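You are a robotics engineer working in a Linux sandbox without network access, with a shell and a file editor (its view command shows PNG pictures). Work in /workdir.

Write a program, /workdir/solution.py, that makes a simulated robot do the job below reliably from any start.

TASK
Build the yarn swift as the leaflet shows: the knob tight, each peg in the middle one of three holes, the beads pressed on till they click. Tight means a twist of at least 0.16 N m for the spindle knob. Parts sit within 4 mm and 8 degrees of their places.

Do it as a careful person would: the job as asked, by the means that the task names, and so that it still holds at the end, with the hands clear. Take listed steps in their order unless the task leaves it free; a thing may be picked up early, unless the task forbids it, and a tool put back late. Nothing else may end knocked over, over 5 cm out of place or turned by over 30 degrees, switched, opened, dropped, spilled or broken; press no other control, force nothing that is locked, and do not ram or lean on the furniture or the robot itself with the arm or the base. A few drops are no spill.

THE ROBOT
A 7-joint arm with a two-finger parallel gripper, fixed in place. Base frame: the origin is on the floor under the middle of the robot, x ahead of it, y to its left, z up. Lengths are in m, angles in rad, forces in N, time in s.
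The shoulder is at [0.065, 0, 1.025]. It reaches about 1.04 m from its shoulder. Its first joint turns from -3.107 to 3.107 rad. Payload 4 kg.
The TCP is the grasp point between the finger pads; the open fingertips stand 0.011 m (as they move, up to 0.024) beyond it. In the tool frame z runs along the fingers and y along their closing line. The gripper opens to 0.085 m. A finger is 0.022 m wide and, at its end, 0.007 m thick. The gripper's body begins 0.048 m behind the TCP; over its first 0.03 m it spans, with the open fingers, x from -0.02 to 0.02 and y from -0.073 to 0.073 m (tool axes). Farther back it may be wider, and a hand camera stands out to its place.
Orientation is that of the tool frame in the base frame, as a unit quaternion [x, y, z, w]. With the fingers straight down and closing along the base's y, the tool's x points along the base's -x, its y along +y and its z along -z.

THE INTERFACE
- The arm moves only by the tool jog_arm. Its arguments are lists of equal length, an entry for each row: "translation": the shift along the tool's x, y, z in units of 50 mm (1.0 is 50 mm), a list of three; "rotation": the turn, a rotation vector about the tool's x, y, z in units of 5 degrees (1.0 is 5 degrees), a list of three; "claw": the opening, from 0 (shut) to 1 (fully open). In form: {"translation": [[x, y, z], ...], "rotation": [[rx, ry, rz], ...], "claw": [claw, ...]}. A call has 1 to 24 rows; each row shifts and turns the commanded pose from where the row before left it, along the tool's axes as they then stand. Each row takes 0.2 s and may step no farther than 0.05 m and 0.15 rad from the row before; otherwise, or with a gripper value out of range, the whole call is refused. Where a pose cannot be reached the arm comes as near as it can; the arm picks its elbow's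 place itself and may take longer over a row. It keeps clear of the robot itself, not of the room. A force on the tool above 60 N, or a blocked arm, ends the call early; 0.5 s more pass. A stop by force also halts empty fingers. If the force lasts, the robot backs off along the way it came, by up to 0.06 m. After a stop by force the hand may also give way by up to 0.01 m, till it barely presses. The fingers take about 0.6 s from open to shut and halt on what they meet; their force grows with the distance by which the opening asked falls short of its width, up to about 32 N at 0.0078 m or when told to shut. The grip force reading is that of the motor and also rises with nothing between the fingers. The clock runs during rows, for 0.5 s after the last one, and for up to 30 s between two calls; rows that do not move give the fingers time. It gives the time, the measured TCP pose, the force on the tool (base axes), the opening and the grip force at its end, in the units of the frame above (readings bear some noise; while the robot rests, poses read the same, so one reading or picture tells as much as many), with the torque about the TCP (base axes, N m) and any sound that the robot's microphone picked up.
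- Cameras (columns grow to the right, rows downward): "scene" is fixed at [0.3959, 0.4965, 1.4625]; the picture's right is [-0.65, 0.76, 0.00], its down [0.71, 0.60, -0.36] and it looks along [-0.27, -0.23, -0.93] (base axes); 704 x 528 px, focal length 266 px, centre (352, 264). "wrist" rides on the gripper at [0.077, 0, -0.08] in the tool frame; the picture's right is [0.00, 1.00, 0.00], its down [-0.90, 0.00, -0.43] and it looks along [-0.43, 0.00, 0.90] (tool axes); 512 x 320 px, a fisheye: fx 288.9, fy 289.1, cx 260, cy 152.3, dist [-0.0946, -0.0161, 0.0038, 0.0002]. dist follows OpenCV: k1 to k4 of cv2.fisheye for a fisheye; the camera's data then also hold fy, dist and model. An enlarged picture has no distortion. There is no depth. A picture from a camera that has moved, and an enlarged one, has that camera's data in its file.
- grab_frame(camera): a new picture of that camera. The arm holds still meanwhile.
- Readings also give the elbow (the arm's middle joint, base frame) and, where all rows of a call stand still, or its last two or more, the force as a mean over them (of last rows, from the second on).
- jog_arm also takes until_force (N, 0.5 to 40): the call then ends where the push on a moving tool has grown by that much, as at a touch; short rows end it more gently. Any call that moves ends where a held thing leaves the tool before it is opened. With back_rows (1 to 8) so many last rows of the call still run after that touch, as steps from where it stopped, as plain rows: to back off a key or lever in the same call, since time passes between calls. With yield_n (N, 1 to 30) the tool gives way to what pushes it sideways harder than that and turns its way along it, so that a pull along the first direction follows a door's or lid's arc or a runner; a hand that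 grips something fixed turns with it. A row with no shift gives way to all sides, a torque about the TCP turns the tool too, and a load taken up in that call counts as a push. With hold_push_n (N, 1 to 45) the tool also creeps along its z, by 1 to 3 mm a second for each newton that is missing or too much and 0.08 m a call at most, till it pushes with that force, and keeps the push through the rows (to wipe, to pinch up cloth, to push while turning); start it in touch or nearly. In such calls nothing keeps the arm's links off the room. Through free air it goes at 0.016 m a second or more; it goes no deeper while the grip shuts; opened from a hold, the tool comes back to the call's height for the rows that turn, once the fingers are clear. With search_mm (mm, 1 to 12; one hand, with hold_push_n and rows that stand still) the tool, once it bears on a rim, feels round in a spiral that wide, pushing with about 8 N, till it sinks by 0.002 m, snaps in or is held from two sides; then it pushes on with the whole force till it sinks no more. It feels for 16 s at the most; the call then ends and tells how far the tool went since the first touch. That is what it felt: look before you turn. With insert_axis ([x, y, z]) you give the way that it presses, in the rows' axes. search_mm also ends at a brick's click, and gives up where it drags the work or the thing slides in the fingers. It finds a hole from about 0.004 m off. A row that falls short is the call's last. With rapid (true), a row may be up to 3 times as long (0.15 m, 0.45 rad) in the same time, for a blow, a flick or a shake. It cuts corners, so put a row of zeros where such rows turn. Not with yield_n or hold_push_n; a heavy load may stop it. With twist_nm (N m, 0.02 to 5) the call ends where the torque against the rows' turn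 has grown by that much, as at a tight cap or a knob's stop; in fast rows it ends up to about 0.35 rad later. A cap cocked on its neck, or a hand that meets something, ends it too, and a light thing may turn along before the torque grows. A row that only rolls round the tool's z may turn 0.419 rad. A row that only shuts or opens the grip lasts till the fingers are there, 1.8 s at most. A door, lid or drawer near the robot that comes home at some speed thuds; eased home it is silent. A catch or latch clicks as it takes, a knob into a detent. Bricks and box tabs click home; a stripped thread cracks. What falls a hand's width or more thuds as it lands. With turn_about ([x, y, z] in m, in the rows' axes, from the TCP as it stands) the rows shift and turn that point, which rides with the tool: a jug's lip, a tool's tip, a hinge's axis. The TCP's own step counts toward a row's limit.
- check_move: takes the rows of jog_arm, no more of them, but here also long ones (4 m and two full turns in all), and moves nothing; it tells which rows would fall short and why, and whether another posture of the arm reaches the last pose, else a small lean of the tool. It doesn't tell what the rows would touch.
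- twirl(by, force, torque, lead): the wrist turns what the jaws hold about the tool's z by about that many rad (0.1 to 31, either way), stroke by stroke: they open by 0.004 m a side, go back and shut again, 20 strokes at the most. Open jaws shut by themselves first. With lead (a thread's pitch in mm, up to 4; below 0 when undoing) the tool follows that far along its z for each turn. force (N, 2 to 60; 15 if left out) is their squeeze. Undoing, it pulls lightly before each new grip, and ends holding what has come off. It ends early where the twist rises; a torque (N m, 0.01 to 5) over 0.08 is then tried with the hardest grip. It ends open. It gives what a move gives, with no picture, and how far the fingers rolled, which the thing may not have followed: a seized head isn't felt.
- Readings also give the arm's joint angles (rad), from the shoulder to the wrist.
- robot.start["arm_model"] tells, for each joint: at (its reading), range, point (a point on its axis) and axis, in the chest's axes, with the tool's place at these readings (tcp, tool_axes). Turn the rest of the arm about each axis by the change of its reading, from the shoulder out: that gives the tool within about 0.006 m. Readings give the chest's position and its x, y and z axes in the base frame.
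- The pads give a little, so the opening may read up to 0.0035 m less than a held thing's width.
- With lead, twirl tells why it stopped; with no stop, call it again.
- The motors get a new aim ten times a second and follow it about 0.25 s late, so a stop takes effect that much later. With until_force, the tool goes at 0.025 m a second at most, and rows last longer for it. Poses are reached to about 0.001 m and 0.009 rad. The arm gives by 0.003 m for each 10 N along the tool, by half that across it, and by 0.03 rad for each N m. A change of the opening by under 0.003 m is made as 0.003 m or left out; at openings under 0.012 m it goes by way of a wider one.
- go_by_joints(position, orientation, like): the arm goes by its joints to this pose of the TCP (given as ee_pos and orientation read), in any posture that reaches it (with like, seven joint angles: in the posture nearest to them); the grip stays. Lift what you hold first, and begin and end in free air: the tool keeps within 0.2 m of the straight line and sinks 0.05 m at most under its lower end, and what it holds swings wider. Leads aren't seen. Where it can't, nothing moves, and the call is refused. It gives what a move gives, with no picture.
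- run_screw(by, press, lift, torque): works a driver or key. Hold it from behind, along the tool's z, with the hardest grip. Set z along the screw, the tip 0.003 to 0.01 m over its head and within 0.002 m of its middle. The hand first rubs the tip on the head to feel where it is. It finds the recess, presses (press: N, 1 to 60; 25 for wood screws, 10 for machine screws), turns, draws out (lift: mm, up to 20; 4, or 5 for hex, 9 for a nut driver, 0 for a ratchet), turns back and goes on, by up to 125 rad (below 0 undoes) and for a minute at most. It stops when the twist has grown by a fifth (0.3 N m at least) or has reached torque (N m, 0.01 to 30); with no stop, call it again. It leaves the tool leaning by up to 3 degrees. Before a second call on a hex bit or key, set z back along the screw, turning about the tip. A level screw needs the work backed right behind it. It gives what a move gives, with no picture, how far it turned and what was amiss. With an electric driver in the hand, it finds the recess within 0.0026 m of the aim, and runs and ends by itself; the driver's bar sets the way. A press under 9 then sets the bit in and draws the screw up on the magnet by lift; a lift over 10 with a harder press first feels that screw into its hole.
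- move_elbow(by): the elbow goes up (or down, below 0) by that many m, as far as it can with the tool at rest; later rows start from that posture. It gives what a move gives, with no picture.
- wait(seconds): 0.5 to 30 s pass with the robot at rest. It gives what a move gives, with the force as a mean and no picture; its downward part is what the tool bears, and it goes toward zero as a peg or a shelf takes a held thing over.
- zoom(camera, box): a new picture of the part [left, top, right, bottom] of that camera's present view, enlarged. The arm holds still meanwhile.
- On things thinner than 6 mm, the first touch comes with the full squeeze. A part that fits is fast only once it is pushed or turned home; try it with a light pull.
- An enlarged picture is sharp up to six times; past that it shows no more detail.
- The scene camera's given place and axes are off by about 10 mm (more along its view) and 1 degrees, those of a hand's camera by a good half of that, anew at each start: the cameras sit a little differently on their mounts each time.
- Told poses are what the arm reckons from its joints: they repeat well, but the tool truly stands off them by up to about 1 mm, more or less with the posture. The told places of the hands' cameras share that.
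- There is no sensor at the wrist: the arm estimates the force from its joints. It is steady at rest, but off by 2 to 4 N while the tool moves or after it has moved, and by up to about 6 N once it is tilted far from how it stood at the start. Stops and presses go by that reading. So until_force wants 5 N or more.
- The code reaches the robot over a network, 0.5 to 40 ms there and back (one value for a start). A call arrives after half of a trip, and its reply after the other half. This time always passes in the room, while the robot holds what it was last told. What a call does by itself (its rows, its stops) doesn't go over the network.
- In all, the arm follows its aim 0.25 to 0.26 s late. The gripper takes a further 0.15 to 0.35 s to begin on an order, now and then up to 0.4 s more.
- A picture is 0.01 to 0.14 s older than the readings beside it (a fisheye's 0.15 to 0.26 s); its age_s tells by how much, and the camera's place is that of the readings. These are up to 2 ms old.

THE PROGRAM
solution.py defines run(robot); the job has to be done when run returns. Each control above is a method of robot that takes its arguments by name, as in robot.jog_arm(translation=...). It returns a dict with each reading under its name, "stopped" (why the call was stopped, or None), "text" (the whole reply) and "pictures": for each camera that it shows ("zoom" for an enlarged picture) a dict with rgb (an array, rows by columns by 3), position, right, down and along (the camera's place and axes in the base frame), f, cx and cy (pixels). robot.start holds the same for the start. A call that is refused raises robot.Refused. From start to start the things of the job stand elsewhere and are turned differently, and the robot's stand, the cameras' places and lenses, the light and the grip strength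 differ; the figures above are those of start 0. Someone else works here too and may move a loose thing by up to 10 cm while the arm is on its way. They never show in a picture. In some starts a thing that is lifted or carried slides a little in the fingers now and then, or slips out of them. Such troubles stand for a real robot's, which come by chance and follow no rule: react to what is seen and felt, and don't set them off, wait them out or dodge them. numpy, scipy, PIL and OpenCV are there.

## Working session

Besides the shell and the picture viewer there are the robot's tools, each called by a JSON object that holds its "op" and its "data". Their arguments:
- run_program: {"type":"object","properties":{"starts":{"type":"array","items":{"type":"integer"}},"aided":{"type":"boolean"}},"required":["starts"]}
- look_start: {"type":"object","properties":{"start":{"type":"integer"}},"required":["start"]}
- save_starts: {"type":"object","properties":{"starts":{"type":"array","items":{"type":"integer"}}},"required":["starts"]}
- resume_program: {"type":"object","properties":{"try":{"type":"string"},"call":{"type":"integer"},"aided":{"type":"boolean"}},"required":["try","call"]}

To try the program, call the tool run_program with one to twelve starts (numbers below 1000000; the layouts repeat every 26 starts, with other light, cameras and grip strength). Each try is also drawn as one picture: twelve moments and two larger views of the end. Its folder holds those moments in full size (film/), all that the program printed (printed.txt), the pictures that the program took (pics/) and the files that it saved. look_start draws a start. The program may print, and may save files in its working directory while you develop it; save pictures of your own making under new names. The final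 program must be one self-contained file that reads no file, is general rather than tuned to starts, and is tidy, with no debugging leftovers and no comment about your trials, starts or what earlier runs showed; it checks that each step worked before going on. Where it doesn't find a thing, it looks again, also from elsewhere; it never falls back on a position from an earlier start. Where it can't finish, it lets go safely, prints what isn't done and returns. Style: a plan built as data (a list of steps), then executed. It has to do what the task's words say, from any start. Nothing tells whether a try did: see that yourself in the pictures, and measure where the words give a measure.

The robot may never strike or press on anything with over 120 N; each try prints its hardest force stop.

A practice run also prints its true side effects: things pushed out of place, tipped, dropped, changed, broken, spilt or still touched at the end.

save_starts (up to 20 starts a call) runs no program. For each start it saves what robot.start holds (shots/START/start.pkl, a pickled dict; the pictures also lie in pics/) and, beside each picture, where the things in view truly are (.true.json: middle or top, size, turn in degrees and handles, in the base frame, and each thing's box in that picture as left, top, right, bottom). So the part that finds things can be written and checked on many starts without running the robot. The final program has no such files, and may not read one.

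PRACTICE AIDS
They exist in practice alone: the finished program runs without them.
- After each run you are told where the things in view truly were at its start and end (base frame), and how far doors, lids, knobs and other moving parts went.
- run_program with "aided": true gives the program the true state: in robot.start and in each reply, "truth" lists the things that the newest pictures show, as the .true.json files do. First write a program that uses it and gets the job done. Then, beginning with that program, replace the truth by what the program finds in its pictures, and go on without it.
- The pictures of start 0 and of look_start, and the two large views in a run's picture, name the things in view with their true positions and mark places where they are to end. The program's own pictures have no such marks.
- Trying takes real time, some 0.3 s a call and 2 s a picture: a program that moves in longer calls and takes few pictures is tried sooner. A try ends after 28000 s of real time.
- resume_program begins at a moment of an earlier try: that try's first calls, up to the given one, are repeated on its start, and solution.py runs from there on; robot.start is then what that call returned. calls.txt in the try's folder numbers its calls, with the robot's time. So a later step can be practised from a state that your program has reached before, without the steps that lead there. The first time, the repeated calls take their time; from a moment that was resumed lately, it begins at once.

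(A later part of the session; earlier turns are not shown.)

```bash
cd /workdir; for f in $(grep -l "slipped out" runs/0[3-5]*/log.txt); do echo "## $f"; grep -B4 "slipped out" $f | cut -c1-75 | grep -v "^--"; done | head -150
```

```text
## runs/035_start3/log.txt
   t477.2 [429.  126.1  68.1] F [0.4 0.5 1.7] w40.9 el [ 294   14 1372] q [
   t480.0 [428.5 126.2  26.1] F [ 0.4 -0.8  2.4] w40.9 el [ 322   41 1352] 
   t481.1 [428.5 126.4  27.3] F [ 0.1 -0.4  2.3] w30.1 el [ 320   40 1351] 
   t482.8 [429.6 125.4  60. ] F [1.8 0.1 0.5] w30.1 el [ 300   21 1370] q [
dark arm across it, notch down: the part slipped out of the fingers
## runs/041_start5/log.txt
   t1174.4 [261.4 647.7  66.4] F [-1.3 -1.8  1.9] w59.2 el [ 192  366 1184]
   t1177.1 [261.1 647.9  24.8] F [-1.  -0.9  2.9] w59.2 el [ 191  375 1163]
   t1179.0 [261.1 647.9  25.2] F [-1.  -0.9  2.9] w46.4 el [ 191  375 1163]
   t1180.7 [261.4 647.4  58.7] F [-1.2 -1.2 -0.2] w46.4 el [ 193  368 1181]
disc 4 over its peg: the part slipped out of the fingers
## runs/045_start3/log.txt
   t880.7 [270.3 369.6  67.4] F [ 0.9 -1.6  3.2] w58.9 el [ 249  189 1349] 
   t883.4 [271.1 370.   25.2] F [ 1.  -0.4  4.2] w58.9 el [ 274  227 1307] 
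   t885.3 [271.  369.9  25.4] F [ 1.  -0.6  4.2] w47.2 el [ 274  227 1307] 
   t887.0 [271.5 369.8  59.1] F [-0.8 -1.4  4.6] w46.1 el [ 256  195 1341] 
disc 2 over its peg: the part slipped out of the fingers
## runs/045_start5/log.txt
   t1238.5 [ 77.5 515.2  27.8] F [-0.7 -2.2  2.9] w33.6 el [ 164  283 1317]
   t1239.7 [ 77.5 515.1  28. ] F [-1.  -2.   2.6] w21.6 el [ 167  282 1318]
   t1241.4 [ 78.  514.6  61.3] F [-0.5 -2.3  0.3] w21.6 el [ 164  257 1342]
   t1243.9 [ 77.7 514.6 173.2] F [-0.8 -1.7  2. ] w21.6 el [ 170  176 1391]
bead 1 on its peg: the part slipped out of the fingers
## runs/045_start6/log.txt
   v74 dark arm q0.46 n194 at [139.47 464.52  -0.1 ] d [ 6.53 -7.53 -0.1 ] 
   t421.9 [243.5 365.2  68.3] F [-0.5 -0.3 -0.8] w41.2 el [ 270  136 1363] 
   t424.6 [244.5 364.9  26. ] F [-0.1  1.1 -0.3] w41.2 el [ 286  164 1338] 
   t425.8 [244.5 364.8  26. ] F [-0.1  0.2 -0.3] w30.1 el [ 286  164 1339] 
dark arm across it, notch down: the part slipped out of the fingers
## runs/047_start3/log.txt
   v50 ball bearing q0.99 n160 at [810.52  79.92   0.16] d [-0.01 -0.65  0.
   t231.3 [806.7  80.6  68. ] F [ 1.  -0.2  0.1] w50.8 el [ 417   -7 1246] 
   t234.0 [806.8  80.2  26.2] F [1.4 1.  2.2] w50.8 el [ 431   -7 1222] q [
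   t235.7 [806.5  80.   27.1] F [0.3 1.8 2.3] w39.2 el [ 430   -7 1224] q [
ball bearing on the spindle: the part slipped out of the fingers
## runs/047_start7/log.txt
   t1278.8 [317.8 755.8  27. ] F [0.8 0.9 0.9] w33.3 el [ 208  369 1159] q 
   t1280.0 [317.8 755.7  27.1] F [0.6 0.8 1.3] w21.6 el [ 208  369 1159] q 
   t1281.8 [317.7 756.1  60.4] F [ 0.4  1.7 -0.7] w21.6 el [ 207  364 1177]
   t1283.7 [315.8 751.3 215.4] F [-0.4  1.5  0.6] w21.6 el [ 190  343 1229]
bead 1 on its peg: the part slipped out of the fingers
## runs/049_start28/log.txt
   t201.8 [786.1 263.   68.7] F [ 0.8 -0.2  0. ] w51.2 el [ 427   60 1220] 
   t204.5 [786.1 263.8  26.4] F [1.2 0.1 1.3] w51.2 el [ 437   68 1199] q [
   t205.6 [786.7 262.5  26.2] F [0.8 0.6 0.7] w51.2 el [ 436   67 1199] q [
   t207.2 [786.7 262.5  26.2] F [ 0.8 -0.1  0.3] w39.6 el [ 437   67 1198] 
ball bearing on the spindle: the part slipped out of the fingers
   t749.7 [693.6 111.7  87.6] F [0.6 0.3 0.8] w24.4 el [ 365  -18 1313] q [
   t750.8 [693.6 111.6  87.6] F [0.4 0.3 0.8] w14.0 el [ 365  -18 1313] q [
   t752.5 [693.3 111.5 121.2] F [ 0.6 -0.4 -0.1] w14.0 el [ 353  -26 1326] 
   t754.0 [693.1 111.4 217.7] F [ 0.9  0.1 -0.6] w14.0 el [ 318  -28 1356] 
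peg 2 in its middle hole: the part slipped out of the fingers
## runs/049_start32/log.txt
   v65 pale arm q0.40 n234 at [255.4  483.29   0.66] d [1.32 0.01 0.66] rot
   t348.9 [340.  391.7  69.1] F [0.1 0.7 1.6] w40.8 el [ 324  126 1326] q [
   t351.6 [339.4 392.1  26.4] F [0.  0.6 1.7] w40.8 el [ 339  143 1305] q [
   t352.7 [339.4 392.   26.4] F [-0.4  0.   1.8] w30.0 el [ 339  143 1305] 
pale arm, notch up: the part slipped out of the fingers
   t746.4 [547.1 125.4  87.4] F [ 0.5 -0.1  1.6] w25.2 el [ 289   31 1376] 
   t747.5 [547.  125.4  87.5] F [0.4 0.  1.8] w14.1 el [ 289   31 1376] q [
   t749.2 [546.7 124.5 121.5] F [ 0.1 -0.3 -1. ] w14.1 el [ 268   13 1389] 
   t750.9 [546.8 124.1 218.4] F [ 0.2 -0.9 -0.4] w14.1 el [ 213  -11 1417] 
peg 1 in its middle hole: the part slipped out of the fingers
## runs/049_start37/log.txt
   v58 pale arm q0.39 n229 at [189.29 492.68   2.54] d [-0.35  0.49  2.54] 
   t327.4 [276.3 402.6  68. ] F [-0.5  0.6  0.3] w41.4 el [ 301  143 1338] 
   t330.1 [276.4 401.9  26.8] F [ 0.2 -0.2  0.7] w41.4 el [ 314  164 1316] 
   t331.9 [276.6 401.8  26.8] F [0.2 0.3 0.5] w30.0 el [ 314  165 1317] q [
pale arm, notch up: the part slipped out of the fingers
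## runs/050_start64/log.txt
   t1122.4 [ 58.9 702.2  27.9] F [-1.   0.6  0.6] w33.3 el [ 163  344 1242]
   t1123.5 [ 59.  702.2  28.2] F [-0.8  0.6  1.1] w21.6 el [ 163  344 1242]
   t1125.2 [ 59.1 702.4  62.1] F [-0.5 -0.6 -0.3] w21.6 el [ 166  332 1260]
   t1127.0 [ 58.3 702.8 216.5] F [ 0.  -0.2 -0.8] w21.6 el [ 165  283 1317]
bead 1 on its peg: the part slipped out of the fingers
## runs/052_start59/log.txt
   t360.5 [250.4 431.7  25.7] F [-1.4 -0.3 -0.3] w41.2 el [ 279  200 1321] 
   t361.6 [252.2 432.1  27.1] F [-1.3  0.5 -1.2] w41.2 el [ 280  200 1321] 
   t362.7 [252.2 432.2  27. ] F [-0.7  0.  -0.9] w30.0 el [ 280  200 1321] 
   t364.4 [251.7 432.4  59.6] F [-0.5 -0.6 -2.8] w30.0 el [ 271  183 1338] 
pale arm, notch up: the part slipped out of the fingers
```

```bash
cd /workdir; for s in 53 54 59; do echo "## $s"; awk '/DEV drop peg/{f=1} f' runs/052_start$s/log.txt | grep -v "^   t" | cut -c1-130 | grep -v "cross q\|arm q" | head -50 | awk 'NR<8 || /q0.[5-9]/ || !/^   v/'; done; cat dev/mont.py
```

```text
## 53
DEV drop peg 2 in its middle hole from [557.42 119.12 177.11] tilt 12
DEV   landed [0.584, 0.159, 0.769] tilt 90 yaw 154.0
peg 2 in its middle hole: dev slip
== peg 2 in its middle hole  t=783
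   v87 yarn peg q0.25 n104 at [565.46 152.36   3.31] d [-1.78  0.53 -1.39] rot [0. 0. 0.]
   v87 yarn peg q0.16 n104 at [546.41 112.1   38.7 ] d [-1.42  6.34 34.  ] rot [0. 0. 0.]
   v88 yarn peg q0.12 n104 at [569.62 151.74   4.51] d [ 2.38 -0.09 -0.19] rot [0. 0. 0.]
   v89 yarn peg q0.84 n104 at [593.4   86.76   4.54] d [-0.33  0.47 -0.16] rot [0. 0. 0.]
   v91 yarn peg q0.67 n94 at [489.09 592.54 103.31] d [-0.42  0.71 -0.7 ] rot [ 0.7   0.32 -0.  ]
   DROP yarn peg true z 0.858 tilt 1 est 0.3 [0, 0]
   v94 yarn peg q0.88 n104 at [484.39 627.7   66.24] d [ 0.96 -1.42 -0.56] rot [-0.52 -0.34 -0.  ]
== peg 3 in its middle hole  t=833
   v96 yarn peg q0.84 n104 at [612.98 133.03   5.09] d [-0.21  0.5   0.39] rot [0. 0. 0.]
   v98 yarn peg q0.73 n93 at [368.07 435.78 103.43] d [-0.12 -0.06 -0.89] rot [0.16 0.04 0.  ]
   DROP yarn peg true z 0.858 tilt 0 est 0.5 [0, 0]
   v101 yarn peg q0.87 n104 at [363.64 471.23  67.1 ] d [ 0.48 -0.53  0.3 ] rot [-0.15 -0.13  0.  ]
== peg 4 in its middle hole  t=880
   v103 yarn peg q0.67 n58 at [562.56 113.98  27.68] d [ -0.32 -19.78  20.68] rot [ 0.   -0.    0.67]
   v103 yarn peg q0.59 n41 at [609.16 213.6   23.29] d [  1.11 -10.5   16.29] rot [-0.    0.    0.63]
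peg 4 in its middle hole: the fingers missed the yarn peg
== peg 4 in its middle hole  t=915
peg 4 in its middle hole: the fingers couldn't get at the yarn peg
== peg 4 in its middle hole  t=929
## 54
DEV drop peg 4 in its middle hole from [749.29 165.31 120.95] tilt 15
DEV   landed [0.685, 0.136, 0.769] tilt 90 yaw 115.0
peg 4 in its middle hole: dev slip
== peg 4 in its middle hole  t=874
   v103 yarn peg q0.12 n104 at [699.67 114.66   4.85] d [2.05 1.53 0.15] rot [0. 0. 0.]
   v103 yarn peg q0.25 n104 at [666.31 147.75   8.29] d [ 2.91 -1.83  3.59] rot [0. 0. 0.]
   v103 yarn peg q0.10 n104 at [733.5  145.78   5.  ] d [-0.57 -1.56  0.3 ] rot [0. 0. 0.]
## 59
DEV drop peg 4 in its middle hole from [514.07 148.86 138.28] tilt 23
DEV   landed [0.532, 0.096, 0.769] tilt 90 yaw -159.0
peg 4 in its middle hole: dev slip
== peg 4 in its middle hole  t=956
   v100 yarn peg q0.12 n104 at [503.37  74.11   4.65] d [-2.85  1.83 -0.05] rot [0. 0. 0.]
   v100 yarn peg q0.09 n104 at [463.64 100.15   4.5 ] d [-0.17  1.37 -0.2 ] rot [0. 0. 0.]
   v100 yarn peg q0.06 n104 at [530.53 112.57   5.1 ] d [-2.18 -2.12  0.4 ] rot [0. 0. 0.]
import sys
from PIL import Image
def mont(files, out, cols=3, size=None):
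    ims=[Image.open(f).convert('RGB') if isinstance(f,str) else Image.fromarray(f) for f in files]
    if size: ims=[im.resize((size,int(im.height*size/im.width)),Image.LANCZOS) for im in ims]
    w=max(i.width for i in ims); h=max(i.height for i in ims)
    W=Image.new('RGB',(w*cols,h*((len(ims)+cols-1)//cols)))
    for k,im in enumerate(ims): W.paste(im,((k%cols)*w,(k//cols)*h))
    W.save(out)
if __name__=='__main__':
    mont(sys.argv[4:], sys.argv[1], int(sys.argv[2]), int(sys.argv[3]) or None)
```

```bash
cd /workdir; python3 dev/mont.py tmp/a.jpg 4 400 runs/052_start53/v087.jpg runs/052_start53/v088.jpg runs/052_start53/v103.jpg runs/052_start53/v104.jpg runs/052_start54/v103.jpg runs/052_start54/v104.jpg runs/052_start59/v100.jpg runs/052_start59/v101.jpg; sed -n '/^== peg 4/,$p' runs/052_start53/log.txt | cut -c1-140 | head -60
```

```text
== peg 4 in its middle hole  t=880
   t884.1 [338.8 418.6 279.2] F [ 1.9 -1.9 -1.3] w25.6 el [ 208   12 1418] q [ 0.1  0.4 -1.1  1.8  0.6  0.7 -0.5]  
   t885.8 [338.6 418.6 279.3] F [ 2.  -2.1 -1.4] w84.8 el [ 209   13 1417] q [ 0.1  0.4 -1.1  1.8  0.6  0.7 -0.5]  
   t886.9 [338.5 418.6 279.4] F [ 2.2 -2.1 -1.3] w84.8 el [ 209   13 1417] q [ 0.1  0.4 -1.1  1.8  0.6  0.7 -0.5]  
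   t890.0 [608.1 -25.8 278.4] F [ 0.8 -0.8 -0.8] w84.8 el [ 183 -122 1407] q [-0.7  0.4 -1.   1.7  0.7  0.7 -0.5]  
   t891.0 [608.2 -26.  279.2] F [ 0.6 -0.6 -0.2] w84.8 el [ 183 -122 1407] q [-0.7  0.4 -1.   1.7  0.7  0.7 -0.5]  
   t892.1 [608.2 -26.  279.2] F [ 0.6 -0.7 -0.2] w84.8 el [ 183 -122 1407] q [-0.7  0.4 -1.   1.7  0.7  0.7 -0.5]  
   v102 yarn peg q0.18 n98 at [618.74 113.91  42.51] d [  5.42 -18.51  37.81] rot [0. 0. 0.]
   v102 yarn peg q0.10 n42 at [594.05  82.59   4.7 ] d [ 0.15 -3.75  0.  ] rot [0. 0. 0.]
   v102 yarn peg q0.13 n98 at [567.49 156.57   4.53] d [ 0.25  4.74 -0.17] rot [0. 0. 0.]
   v102 yarn peg q0.00 n0 at [547.83 105.75   4.7 ] d [0. 0. 0.] rot [0. 0. 0.]
   t893.4 [608.2 -26.  279.2] F [ 0.6 -0.7 -0.1] w84.8 el [ 183 -122 1407] q [-0.7  0.4 -1.   1.7  0.7  0.7 -0.5]  
   v103 yarn peg q0.16 n100 at [593.84 193.64   6.83] d [ 6.69 11.34 -0.17] rot [ 0.   -0.    3.67]
   v103 yarn peg q0.15 n92 at [618.99 273.79   7.38] d [-13.33   1.15   0.38] rot [-0.    0.    0.35]
   v103 yarn peg q0.67 n58 at [562.56 113.98  27.68] d [ -0.32 -19.78  20.68] rot [ 0.   -0.    0.67]
   v103 yarn peg q0.59 n41 at [609.16 213.6   23.29] d [  1.11 -10.5   16.29] rot [-0.    0.    0.63]
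   t898.4 [587.8 168.8 225.9] F [ 1.1 -0.6 -0.2] w84.8 el [ 296  -51 1369] q [-0.2  0.6 -0.7  1.4  0.2  1.   0.7]  
   t899.4 [587.8 168.6 225.9] F [ 1.1 -0.6 -0.2] w84.8 el [ 296  -51 1369] q [-0.2  0.6 -0.7  1.4  0.2  1.   0.7]  
   t901.1 [587.7 168.6 225.3] F [ 1.2 -0.8  0.3] w25.2 el [ 296  -51 1369] q [-0.2  0.6 -0.7  1.4  0.2  1.   0.7]  
   t903.6 [592.  190.3 106.7] F [ 1.  -0.2 -0.2] w25.2 el [ 409  107 1231] q [ 0.3  1.1 -0.4  0.9  0.6  1.6  0.4]  
   t904.8 [593.1 193.8  87.4] F [-0.1 -1.8  1. ] w25.2 el [ 420  137 1194] q [ 0.4  1.2 -0.4  0.8  0.6  1.7  0.4]  
   t905.8 [593.  193.8  87.4] F [-0.1 -1.7  1.1] w25.2 el [ 420  137 1195] q [ 0.4  1.2 -0.4  0.8  0.6  1.7  0.4]  
   v104 yarn peg q0.41 n82 at [568.42 121.52   7.34] d [ 7.81 -5.73  0.34] rot [-0.    0.   -0.68]
   t907.9 [601.2 187.2  69.8] F [-0.3 -0.9  2.3] w25.2 el [ 428  136 1177] q [ 0.4  1.2 -0.4  0.7  0.6  1.7  0.5]  
   t910.8 [602.6 188.   37.8] F [-1.2  0.1  2.9] w24.8 el [ 434  138 1158] q [ 0.4  1.3 -0.4  0.7  0.6  1.7  0.4] stopped in row 11: the for
   t912.1 [601.7 187.   37.9] F [-0.2 -0.4  0.7] w25.2 el [ 434  137 1161] q [ 0.4  1.2 -0.4  0.7  0.6  1.6  0.4] stopped in row 3: the forc
   t912.8 [601.6 187.3  37.8] F [-0.3 -0.6  0.5] w25.2 el [ 434  137 1161] q [ 0.4  1.2 -0.4  0.7  0.6  1.6  0.4]  
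   t914.7 [601.1 187.8  87.6] F [-1.   0.4 -1.6] w25.2 el [ 423  134 1186] q [ 0.4  1.2 -0.4  0.7  0.6  1.7  0.5]  
peg 4 in its middle hole: the fingers missed the yarn peg
== peg 4 in its middle hole  t=915
   t916.9 [586.7 182.8 259.5] F [-0.9 -1.6 -0.6] w25.2 el [ 375  161 1251] q [0.5 1.  0.  0.5 0.3 2.  0.7]  
   t918.1 [568.  171.4 281.5] F [ 1.  -1.5 -1.7] w25.2 el [ 353  124 1298] q [ 0.4  0.9 -0.1  0.7  0.3  1.9  0.6]  
   t920.2 [548.9 144.4 281.2] F [ 1.2 -0.7 -1.7] w25.2 el [ 306   -6 1365] q [-0.   0.6 -0.6  1.2  0.4  1.5  0.2]  
   t922.7 [524.1 113.5 281.1] F [ 1.2 -2.1  0. ] w25.2 el [ 187  -77 1418] q [-0.5  0.4 -1.   1.7  0.4  0.9 -0.2]  
   t924.3 [513.  102.  280.8] F [ 0.4 -1.5 -0.9] w25.2 el [ 145  -96 1426] q [-0.8  0.3 -1.2  1.9  0.6  0.7 -0.5]  
   t925.0 [513.2 102.  280.9] F [ 0.4 -1.5 -0.8] w25.2 el [ 146  -97 1425] q [-0.8  0.3 -1.2  1.9  0.6  0.7 -0.5]  
   t926.6 [513.2 102.  280.8] F [ 0.4 -1.5 -0.8] w85.2 el [ 146  -97 1425] q [-0.8  0.3 -1.2  1.9  0.6  0.7 -0.5]  
   t927.6 [513.2 102.  280.8] F [ 0.4 -1.6 -0.8] w85.2 el [ 146  -97 1425] q [-0.8  0.3 -1.2  1.9  0.6  0.7 -0.5]  
   t928.8 [513.2 102.  280.8] F [ 0.4 -1.5 -0.9] w85.2 el [ 146  -97 1425] q [-0.8  0.3 -1.2  1.9  0.6  0.7 -0.5]  
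   v105 yarn peg q0.10 n104 at [616.84 132.84   4.51] d [ 3.52  0.43 -0.19] rot [0. 0. 0.]
   v105 yarn peg q0.07 n104 at [596.64  85.18   4.46] d [ 2.73 -1.16 -0.24] rot [0. 0. 0.]
   v105 yarn peg q0.26 n104 at [567.65 149.11  -4.23] d [ 0.41 -2.72 -8.93] rot [0. 0. 0.]
   v105 yarn peg q0.36 n72 at [547.61 108.28  32.58] d [-0.22  2.53 27.88] rot [0. 0. 0.]
peg 4 in its middle hole: the fingers couldn't get at the yarn peg
== peg 4 in its middle hole  t=929
   t930.9 [456.2  83.2 281.7] F [ 2.8 -1.8 -0.3] w85.2 el [ 103 -129 1422] q [-1.2  0.3 -1.7  2.   0.6  0.8 -0.6]  
   t931.9 [456.4  83.3 281.8] F [ 2.9 -1.8 -0.3] w85.2 el [ 103 -129 1422] q [-1.2  0.3 -1.7  2.   0.6  0.8 -0.6]  
   t933.1 [456.4  83.3 281.8] F [ 2.9 -1.8 -0.2] w85.2 el [ 103 -129 1422] q [-1.2  0.3 -1.7  2.   0.6  0.8 -0.6]  
   v106 yarn peg q0.11 n104 at [611.05 129.5    5.24] d [-2.27 -2.92  0.54] rot [0. 0. 0.]
   v106 yarn peg q0.06 n104 at [592.14  84.39   4.82] d [-1.77 -1.95  0.12] rot [0. 0. 0.]
   v106 yarn peg q0.22 n104 at [567.47 149.6    7.15] d [ 0.23 -2.23  2.45] rot [0. 0. 0.]
   v106 yarn peg q0.10 n104 at [545.82 103.34   7.01] d [-2.01 -2.41  2.31] rot [0. 0. 0.]
   t936.1 [608.2 -25.1 278.3] F [-0.2 -2.2 -1.4] w85.2 el [ 182 -121 1409] q [-0.7  0.4 -1.   1.7  0.7  0.7 -0.5]  
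   t937.1 [607.9 -25.1 278.5] F [-0.2 -2.2 -1.5] w85.2 el [ 182 -121 1409] q [-0.7  0.4 -1.   1.7  0.7  0.7 -0.5]  
   t938.2 [608.  -25.1 278.4] F [-0.2 -2.4 -1.4] w85.2 el [ 182 -121 1409] q [-0.7  0.4 -1.   1.7  0.7  0.7 -0.5]  
   v107 yarn peg q0.29 n98 at [614.62 134.76   6.29] d [1.3  2.34 1.59] rot [0. 0. 0.]
   v107 yarn peg q0.05 n57 at [595.9   83.06   4.7 ] d [ 1.99 -3.28 -0.  ] rot [0. 0. 0.]
   v107 yarn peg q0.17 n98 at [569.66 154.83   6.04] d [2.42 3.   1.34] rot [0. 0. 0.]
   v107 yarn peg q0.00 n0 at [547.83 105.75   4.7 ] d [0. 0. 0.] rot [0. 0. 0.]
   t939.9 [594.  126.8 278.6] F [ 2.2 -2.   1.1] w85.2 el [ 212  -84 1408] q [-0.5  0.4 -1.   1.7  0.7  0.7 -0.6]  
```

View /workdir/tmp/a.jpg

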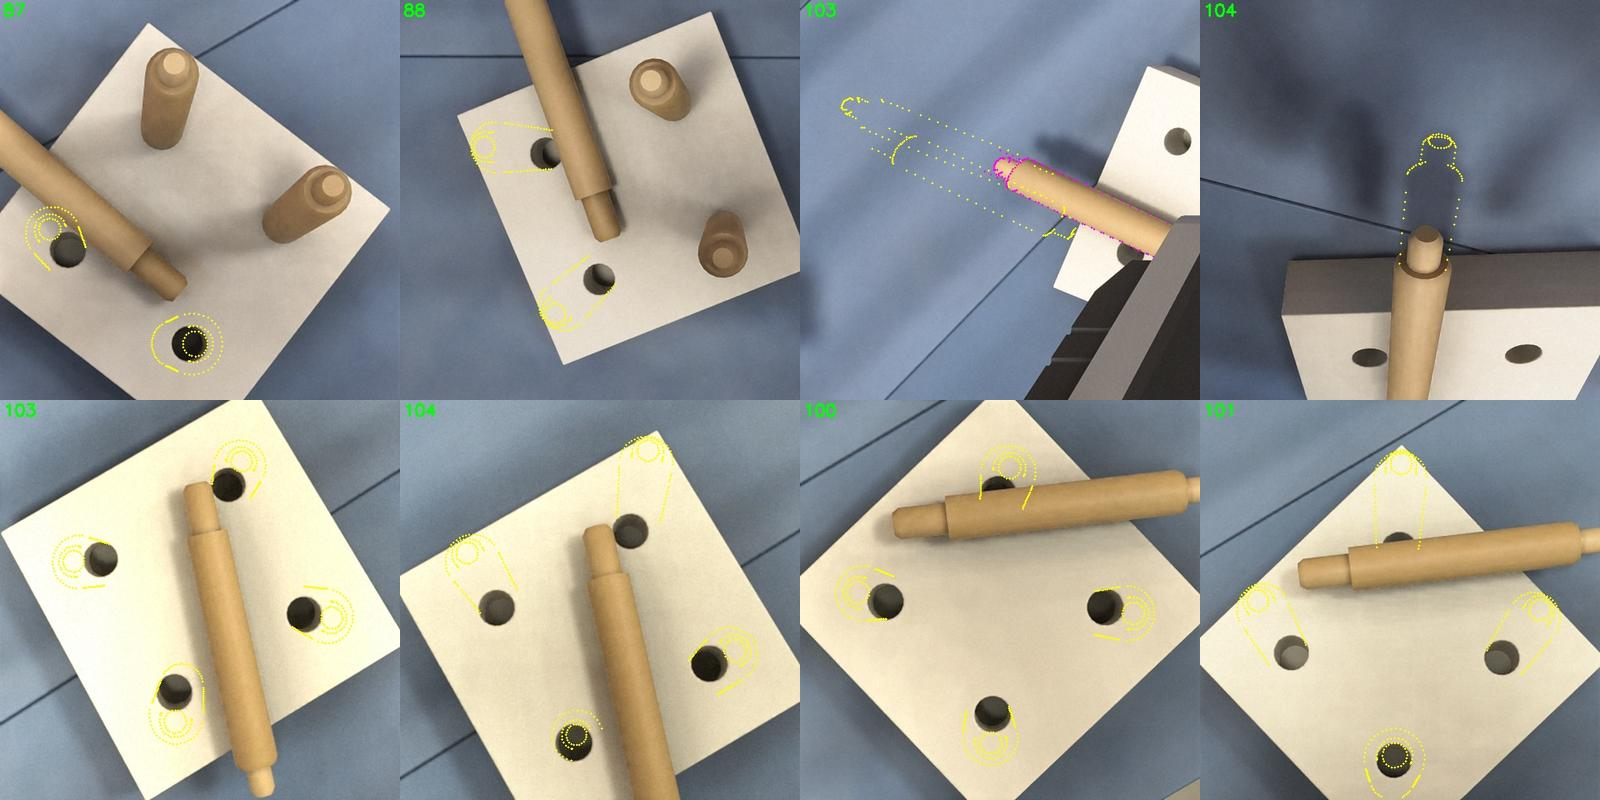

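```bash
cd /workdir; cat > dev/t31.py <<'E'
import glob,re,numpy as np,pickle,collections
pat=re.compile(r'   v(\d+) (.*?) q([\d.]+) n(\d+) at \[(.*?)\] d \[(.*?)\]')
R=collections.defaultdict(list)
for f in sorted(glob.glob('/workdir/runs/0[45]*/log.txt')):
    if int(f.split('/')[-2][:3])<45: continue
    L=open(f).read()
    if '== find the parts' not in L: continue
    seg=L.split('== find the parts')[1].split('\n==')[0]
    things=[(m[0],np.array(m[1].split(),float)) for m in re.findall(r'THING (.*?) \[(.*?)\]',seg)]
    best={}
    for m in pat.finditer(seg):
        v,k,q,n,at,d=m.groups(); q=float(q); n=int(n); at=np.array(at.split(),float); d=np.array(d.split(),float)
        key=(v,k,tuple((at[:2]//25).astype(int)) if k=='yarn peg' else 0) if k=='yarn peg' else v
        if key not in best or q>best[key][1]: best[key]=(k,q,n,d[2],f.split('/')[-2],v)
    for k,q,n,dz,run,v in best.values():
        if q>=.5 and n>=25: R[k].append((q,n,dz,run,v))
for k,a in R.items():
    q=np.array([x[0] for x in a]); dz=np.array([x[2] for x in a])
    print(k,len(a),'q pct',np.percentile(q,[0,2,10,50]).round(2),'dz',np.percentile(dz,[0,2,50,98,100]).round(1), [(x[3][-10:],x[4],x[0],x[1],x[2]) for x in a if x[0]<.6 or abs(x[2])>8][:8])
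E
python3 dev/t31.py
```

```text
pale arm 46 q pct [0.91 0.92 0.96 0.99] dz [-2.6 -1.4  0.2  1.7  1.7] []
dark arm 46 q pct [0.92 0.93 0.95 0.99] dz [-2.2 -1.9 -0.5  0.8  1.1] []
yarn rest disc 195 q pct [0.97 0.99 1.   1.  ] dz [-1.  -0.4  1.4  2.7  3. ] []
peg bead 184 q pct [0.85 0.88 0.92 0.95] dz [-10.8  -7.7  -3.1   3.8   4.4] [('047_start7', '34', 1.0, 60, np.float64(-10.85)), ('047_start7', '42', 1.0, 60, np.float64(-8.54)), ('49_start37', '35', 1.0, 60, np.float64(-9.64))]
thrust washer 46 q pct [0.97 0.97 0.98 1.  ] dz [-1.3 -1.3  0.2  4.   4.1] []
ball bearing 51 q pct [0.99 0.99 1.   1.  ] dz [-1.2 -0.5  0.7  1.7  2.4] []
spindle knob 45 q pct [0.76 0.76 0.8  0.86] dz [-1.5 -1.5 -0.1  1.9  2.1] []
brass collar 48 q pct [0.5  0.94 1.   1.  ] dz [-36.6  -5.5   0.4   3.    3.3] [('49_start33', '38', 1.0, 80, np.float64(-36.59)), ('50_start55', '43', 0.5, 64, np.float64(-3.49))]
base 49 q pct [0.69 0.7  0.72 0.76] dz [-2.7 -2.  -0.2  2.5  3. ] []
peg rack 46 q pct [0.51 0.66 0.86 0.93] dz [-1.2 -0.5  0.7  2.6  7.8] [('52_start58', '44', 0.51, 61, np.float64(1.28))]
yarn peg 182 q pct [0.66 0.71 0.82 0.9 ] dz [-13.5  -3.4  -1.    0.4   0.9] [('49_start27', '46', 0.7, 54, np.float64(-10.05)), ('52_start58', '47', 0.79, 53, np.float64(-13.54))]
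```

```bash
cd /workdir; grep -h -B1 "DEV   landed" runs/0[45]*/log.txt | grep -A1 "drop peg" | grep landed | sort | uniq | head -40; grep -l "DEV drop peg" runs/0[45]*/log.txt | tr '\n' ' '; cat dev/sub.py
```

```text
runs/047_start0/log.txt runs/047_start10/log.txt runs/047_start11/log.txt runs/047_start12/log.txt runs/047_start2/log.txt runs/047_start3/log.txt runs/047_start6/log.txt runs/047_start7/log.txt runs/052_start53/log.txt runs/052_start54/log.txt runs/052_start56/log.txt runs/052_start57/log.txt runs/052_start59/log.txt runs/052_start60/log.txt runs/052_start61/log.txt def sub(f, a, b):
    s = open('/workdir/dev/' + f).read(); assert s.count(a) == 1, (f, a, s.count(a)); open('/workdir/dev/' + f, 'w').write(s.replace(a, b))

def between(f, a, b, new):
    s = open('/workdir/dev/'+f).read(); assert s.count(a) == 1, (f, a, s.count(a)); i = s.index(a); j = s.index(b, i); open('/workdir/dev/'+f,'w').write(s[:i] + new + s[j:])
```

```bash
cd /workdir; for f in $(grep -l "DEV drop peg" runs/0[45]*/log.txt); do echo $f $(grep -A1 "DEV drop peg" $f | grep landed) " | " $(tail -3 $f | grep -c "is built"); done; sed -n 1,200p dev/t26.py | head -50
```

```text
runs/047_start0/log.txt  |  0
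runs/047_start10/log.txt  |  0
runs/047_start11/log.txt  |  1
runs/047_start12/log.txt  |  0
runs/047_start2/log.txt  |  0
runs/047_start3/log.txt  |  0
runs/047_start6/log.txt  |  0
runs/047_start7/log.txt  |  1
runs/052_start53/log.txt  |  0
runs/052_start54/log.txt  |  0
runs/052_start56/log.txt  |  1
runs/052_start57/log.txt  |  1
runs/052_start59/log.txt  |  0
runs/052_start60/log.txt  |  1
runs/052_start61/log.txt  |  1
import sys,time; sys.path.insert(0,'/workdir/dev')
from t23 import *
import types
O=types.ModuleType('old'); sys.modules['old']=O; exec('\n'.join(open(f'/workdir/dev/bak/c7/p{k}.py').read() for k in range(1,6)),O.__dict__)
for run,n in (('047_start10',165),('047_start2',196),('047_start10',160),('047_start0',185)):
    try: v,calls=recorded(S,f'/workdir/runs/{run}/v{n:03d}.pkl')
    except Exception as e: print(e); continue
    c=calls[0]
    if c['kind']!='peg bead': print(run,n,c['kind']); continue
    t=time.time(); m=S.sight(v,S.BEAD,c['pose'],c['reach'],c['others']); print(run,n,'q %.2f'%m.quality,m.pose.p*1000,'tilt %.0f'%np.degrees(np.arccos(m.pose.R[2,2])),'%.1fs'%(time.time()-t))
d,T=state('/workdir/runs/047_start12/state_1170.pkl'); b=[t for t in T if t.kind is S.PEG and not t.fitted]
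if b: p=S.plan_pick(b[0],(),[s for t in T if t is not b[0] for s in t.solids()]); print('peg pick',p and p.cost)
tot=0
for run in sys.argv[1:]:
    fs=sorted(glob.glob(f'/workdir/runs/{run}/state_*.pkl')); d,T=state(fs[-1])
    pics=sorted(glob.glob(f'/workdir/runs/{run}/pics/*_wrist.png'), key=lambda f:int(f.split('/')[-1].split('_')[0]))
    for f in pics[1:17]+(pics[-22:] if run.endswith('t6') else []):
        v=wide(d,f)
        def bl(M):
            return [(b.pose.p[:2].round(3).tolist(), round(b.length,3), round(b.breadth,3)) for b in M.Map(v).blobs([]) if any(M.guesses(k,b) for k in M.KINDS)]
        a,b=bl(O),bl(S); tot+=len(a)
        near=lambda x,L:any(np.hypot(*np.subtract(x[0],y[0]))<.004 and abs(x[1]-y[1])<.006 for y in L)
        lost=[x for x in a if not near(x,b)]; new=[x for x in b if not near(x,a)]
        if lost or new: print(run,f.split('/')[-1],'lost',lost,'new',new)
print(tot)
```

```bash
cd /workdir; grep -H "DEV" runs/047*/log.txt runs/052_start6[01]/log.txt | grep -A2 "drop peg" | cut -c1-150 | head -50; grep -A3 "DEV drop peg" runs/047_start12/log.txt | cut -c1-150; awk '/DEV drop peg/{f=1} f' runs/047_start12/log.txt | grep "yarn peg q0.[5-9]\|couldn\|^==" | cut -c1-140 | head -30
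```

```text
runs/047_start0/log.txt:DEV drop peg 2 in its middle hole from [624.87 178.69 124.09] tilt 30
runs/047_start0/log.txt:DEV   landed [0.729, 0.153, 0.747] tilt 90 yaw -134.0
runs/047_start0/log.txt:DEV drop disc 4 over its peg from [286.29 613.67 110.27] tilt 4
--
runs/047_start10/log.txt:DEV drop peg 4 in its middle hole from [605.21 204.33 145.07] tilt 18
runs/047_start10/log.txt:DEV   landed [0.65, 0.084, 0.747] tilt 90 yaw 162.0
runs/047_start10/log.txt:DEV drop disc 4 over its peg from [-103.53  655.3   121.77] tilt 5
--
runs/047_start11/log.txt:DEV drop peg 3 in its middle hole from [606.93 158.25 134.97] tilt 33
runs/047_start11/log.txt:DEV   landed [0.445, 0.321, 0.747] tilt 90 yaw 109.0
runs/047_start11/log.txt:DEV drop disc 3 over its peg from [175.51 811.47  57.59] tilt 2
--
runs/047_start12/log.txt:DEV drop peg 1 in its middle hole from [547.2   23.71 169.6 ] tilt 23
runs/047_start12/log.txt:DEV   landed [0.695, 0.056, 0.757] tilt 106 yaw -54.0
runs/047_start2/log.txt:DEV drop peg 3 in its middle hole from [697.74 194.24 197.18] tilt 20
runs/047_start2/log.txt:DEV   landed [0.607, 0.203, 0.747] tilt 90 yaw 84.0
runs/047_start2/log.txt:DEV drop disc 4 over its peg from [288.59 774.57  43.34] tilt 6
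--
runs/047_start3/log.txt:DEV drop peg 4 in its middle hole from [ 739.58 -100.79  185.1 ] tilt 26
runs/047_start3/log.txt:DEV   landed [0.545, -0.183, 0.007] tilt 90 yaw -114.0
runs/047_start4/log.txt:DEV drop ball bearing on the spindle from [675.26  38.78 120.68] tilt 5
--
runs/047_start6/log.txt:DEV drop peg 2 in its middle hole from [552.33  79.12 191.25] tilt 15
runs/047_start6/log.txt:DEV   landed [0.583, -0.03, 0.747] tilt 90 yaw -110.0
runs/047_start7/log.txt:DEV drop thrust washer on the bearing from [754.29  94.73  81.96] tilt 4
--
runs/047_start7/log.txt:DEV drop peg 4 in its middle hole from [544.81  75.85 125.29] tilt 25
runs/047_start7/log.txt:DEV   landed [0.618, 0.047, 0.747] tilt 90 yaw -118.0
runs/047_start7/log.txt:DEV drop bead 1 on its peg from [106.43 704.93  88.25] tilt 34
runs/052_start60/log.txt:DEV drop peg 2 in its middle hole from [508.29  -5.63 198.43] tilt 23
runs/052_start60/log.txt:DEV   landed [0.579, -0.054, 0.747] tilt 90 yaw -122.0
runs/052_start60/log.txt:DEV drop disc 1 over its peg from [204.94 480.25 125.01] tilt 1
--
runs/052_start61/log.txt:DEV drop peg 4 in its middle hole from [460.41 186.69 117.82] tilt 31
runs/052_start61/log.txt:DEV   landed [0.574, 0.092, 0.747] tilt 90 yaw 118.0
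runs/052_start61/log.txt:DEV drop disc 1 over its peg from [ 88.4  554.93 124.31] tilt 1
DEV drop peg 1 in its middle hole from [547.2   23.71 169.6 ] tilt 23
   t839.0 [576.   33.2 246.4] F [-0.2  0.2 -0.5] w34.5 el [ 298  -39 1369] q [-0.1  0.6 -0.4  1.2  0.3  1.4  0. ]  {'heard': 'thud'}
   t841.5 [576.   33.2 246.5] F [-0.2  0.3 -0.6] w34.5 el [ 298  -39 1369] q [-0.1  0.6 -0.4  1.2  0.3  1.4  0. ]  
   t842.9 [576.   33.2 246.5] F [-0.4  0.1 -0.5] w0.0 el [ 298  -39 1369] q [-0.1  0.6 -0.4  1.2  0.3  1.4  0. ]  
== peg 1 in its middle hole  t=843
   v93 yarn peg q0.58 n60 at [754.84  44.01  14.47] d [-16.38  -0.15   7.47] rot [ 0.   0.  -0.1]
   v93 yarn peg q0.54 n71 at [635.62  67.75  15.77] d [-16.4   -0.24   8.77] rot [0. 0. 0.]
   v94 yarn peg q0.88 n104 at [590.13  85.33   4.93] d [-0.75  0.35  0.23] rot [0. 0. 0.]
   v96 yarn peg q0.77 n99 at [514.93 513.37 103.2 ] d [ 0.47  0.38 -0.9 ] rot [ 0.4  -0.37 -0.  ]
   v99 yarn peg q0.88 n104 at [523.42 548.    66.45] d [-0.45 -1.6  -0.35] rot [0.05 0.07 0.  ]
== peg 2 in its middle hole  t=894
   v102 yarn peg q0.86 n99 at [414.61 686.96 103.85] d [ 0.33  1.31 -0.17] rot [ 0.29 -0.06 -0.  ]
   v105 yarn peg q0.95 n104 at [423.74 719.59  67.14] d [ 0.59 -0.2   0.34] rot [ 0.06 -0.    0.  ]
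== peg 3 in its middle hole  t=943
   v106 yarn peg q0.88 n104 at [639.24  76.95   3.9 ] d [-0.98  0.3  -0.8 ] rot [0. 0. 0.]
   v108 yarn peg q0.82 n94 at [243.65 583.85 102.9 ] d [ 0.24 -0.02 -0.8 ] rot [ 0.31 -0.11  0.  ]
   v111 yarn peg q0.88 n104 at [252.91 619.5   66.73] d [ 0.57 -0.66 -0.07] rot [-0.   -0.09  0.  ]
== peg 4 in its middle hole  t=983
   v113 yarn peg q0.51 n98 at [647.13  63.85  14.43] d [-2.59 -2.58  7.43] rot [0.   0.   1.38]
peg 4 in its middle hole: the fingers couldn't get at the yarn peg
== peg 4 in its middle hole  t=992
peg 4 in its middle hole: the fingers couldn't get at the yarn peg
== peg 4 in its middle hole  t=997
   v117 yarn peg q0.60 n60 at [749.82  46.31  17.34] d [-20.49   0.7   10.34] rot [ 0.    0.   -0.14]
   v117 yarn peg q0.66 n73 at [640.78  64.77  15.96] d [-8.8  -0.96  8.96] rot [ 0.   0.  -0.1]
peg 4 in its middle hole: the fingers couldn't get at the yarn peg
== peg 4 in its middle hole  t=1007
   v121 yarn peg q0.70 n73 at [640.67  64.97  15.81] d [-8.91 -0.77  8.81] rot [ 0.    0.   -0.21]
peg 4 in its middle hole: the fingers couldn't get at the yarn peg
== peg 4 in its middle hole  t=1016
   v135 yarn peg q0.54 n69 at [753.95  40.48  12.71] d [-17.77   0.1    5.71] rot [0.  0.  0.3]
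   v135 yarn peg q0.65 n72 at [645.16  73.78  10.17] d [-6.92 -2.49  3.17] rot [0.   0.   0.25]
peg 4 in its middle hole: the fingers couldn't get at the yarn peg
== peg 4 in its middle hole  t=1085
```

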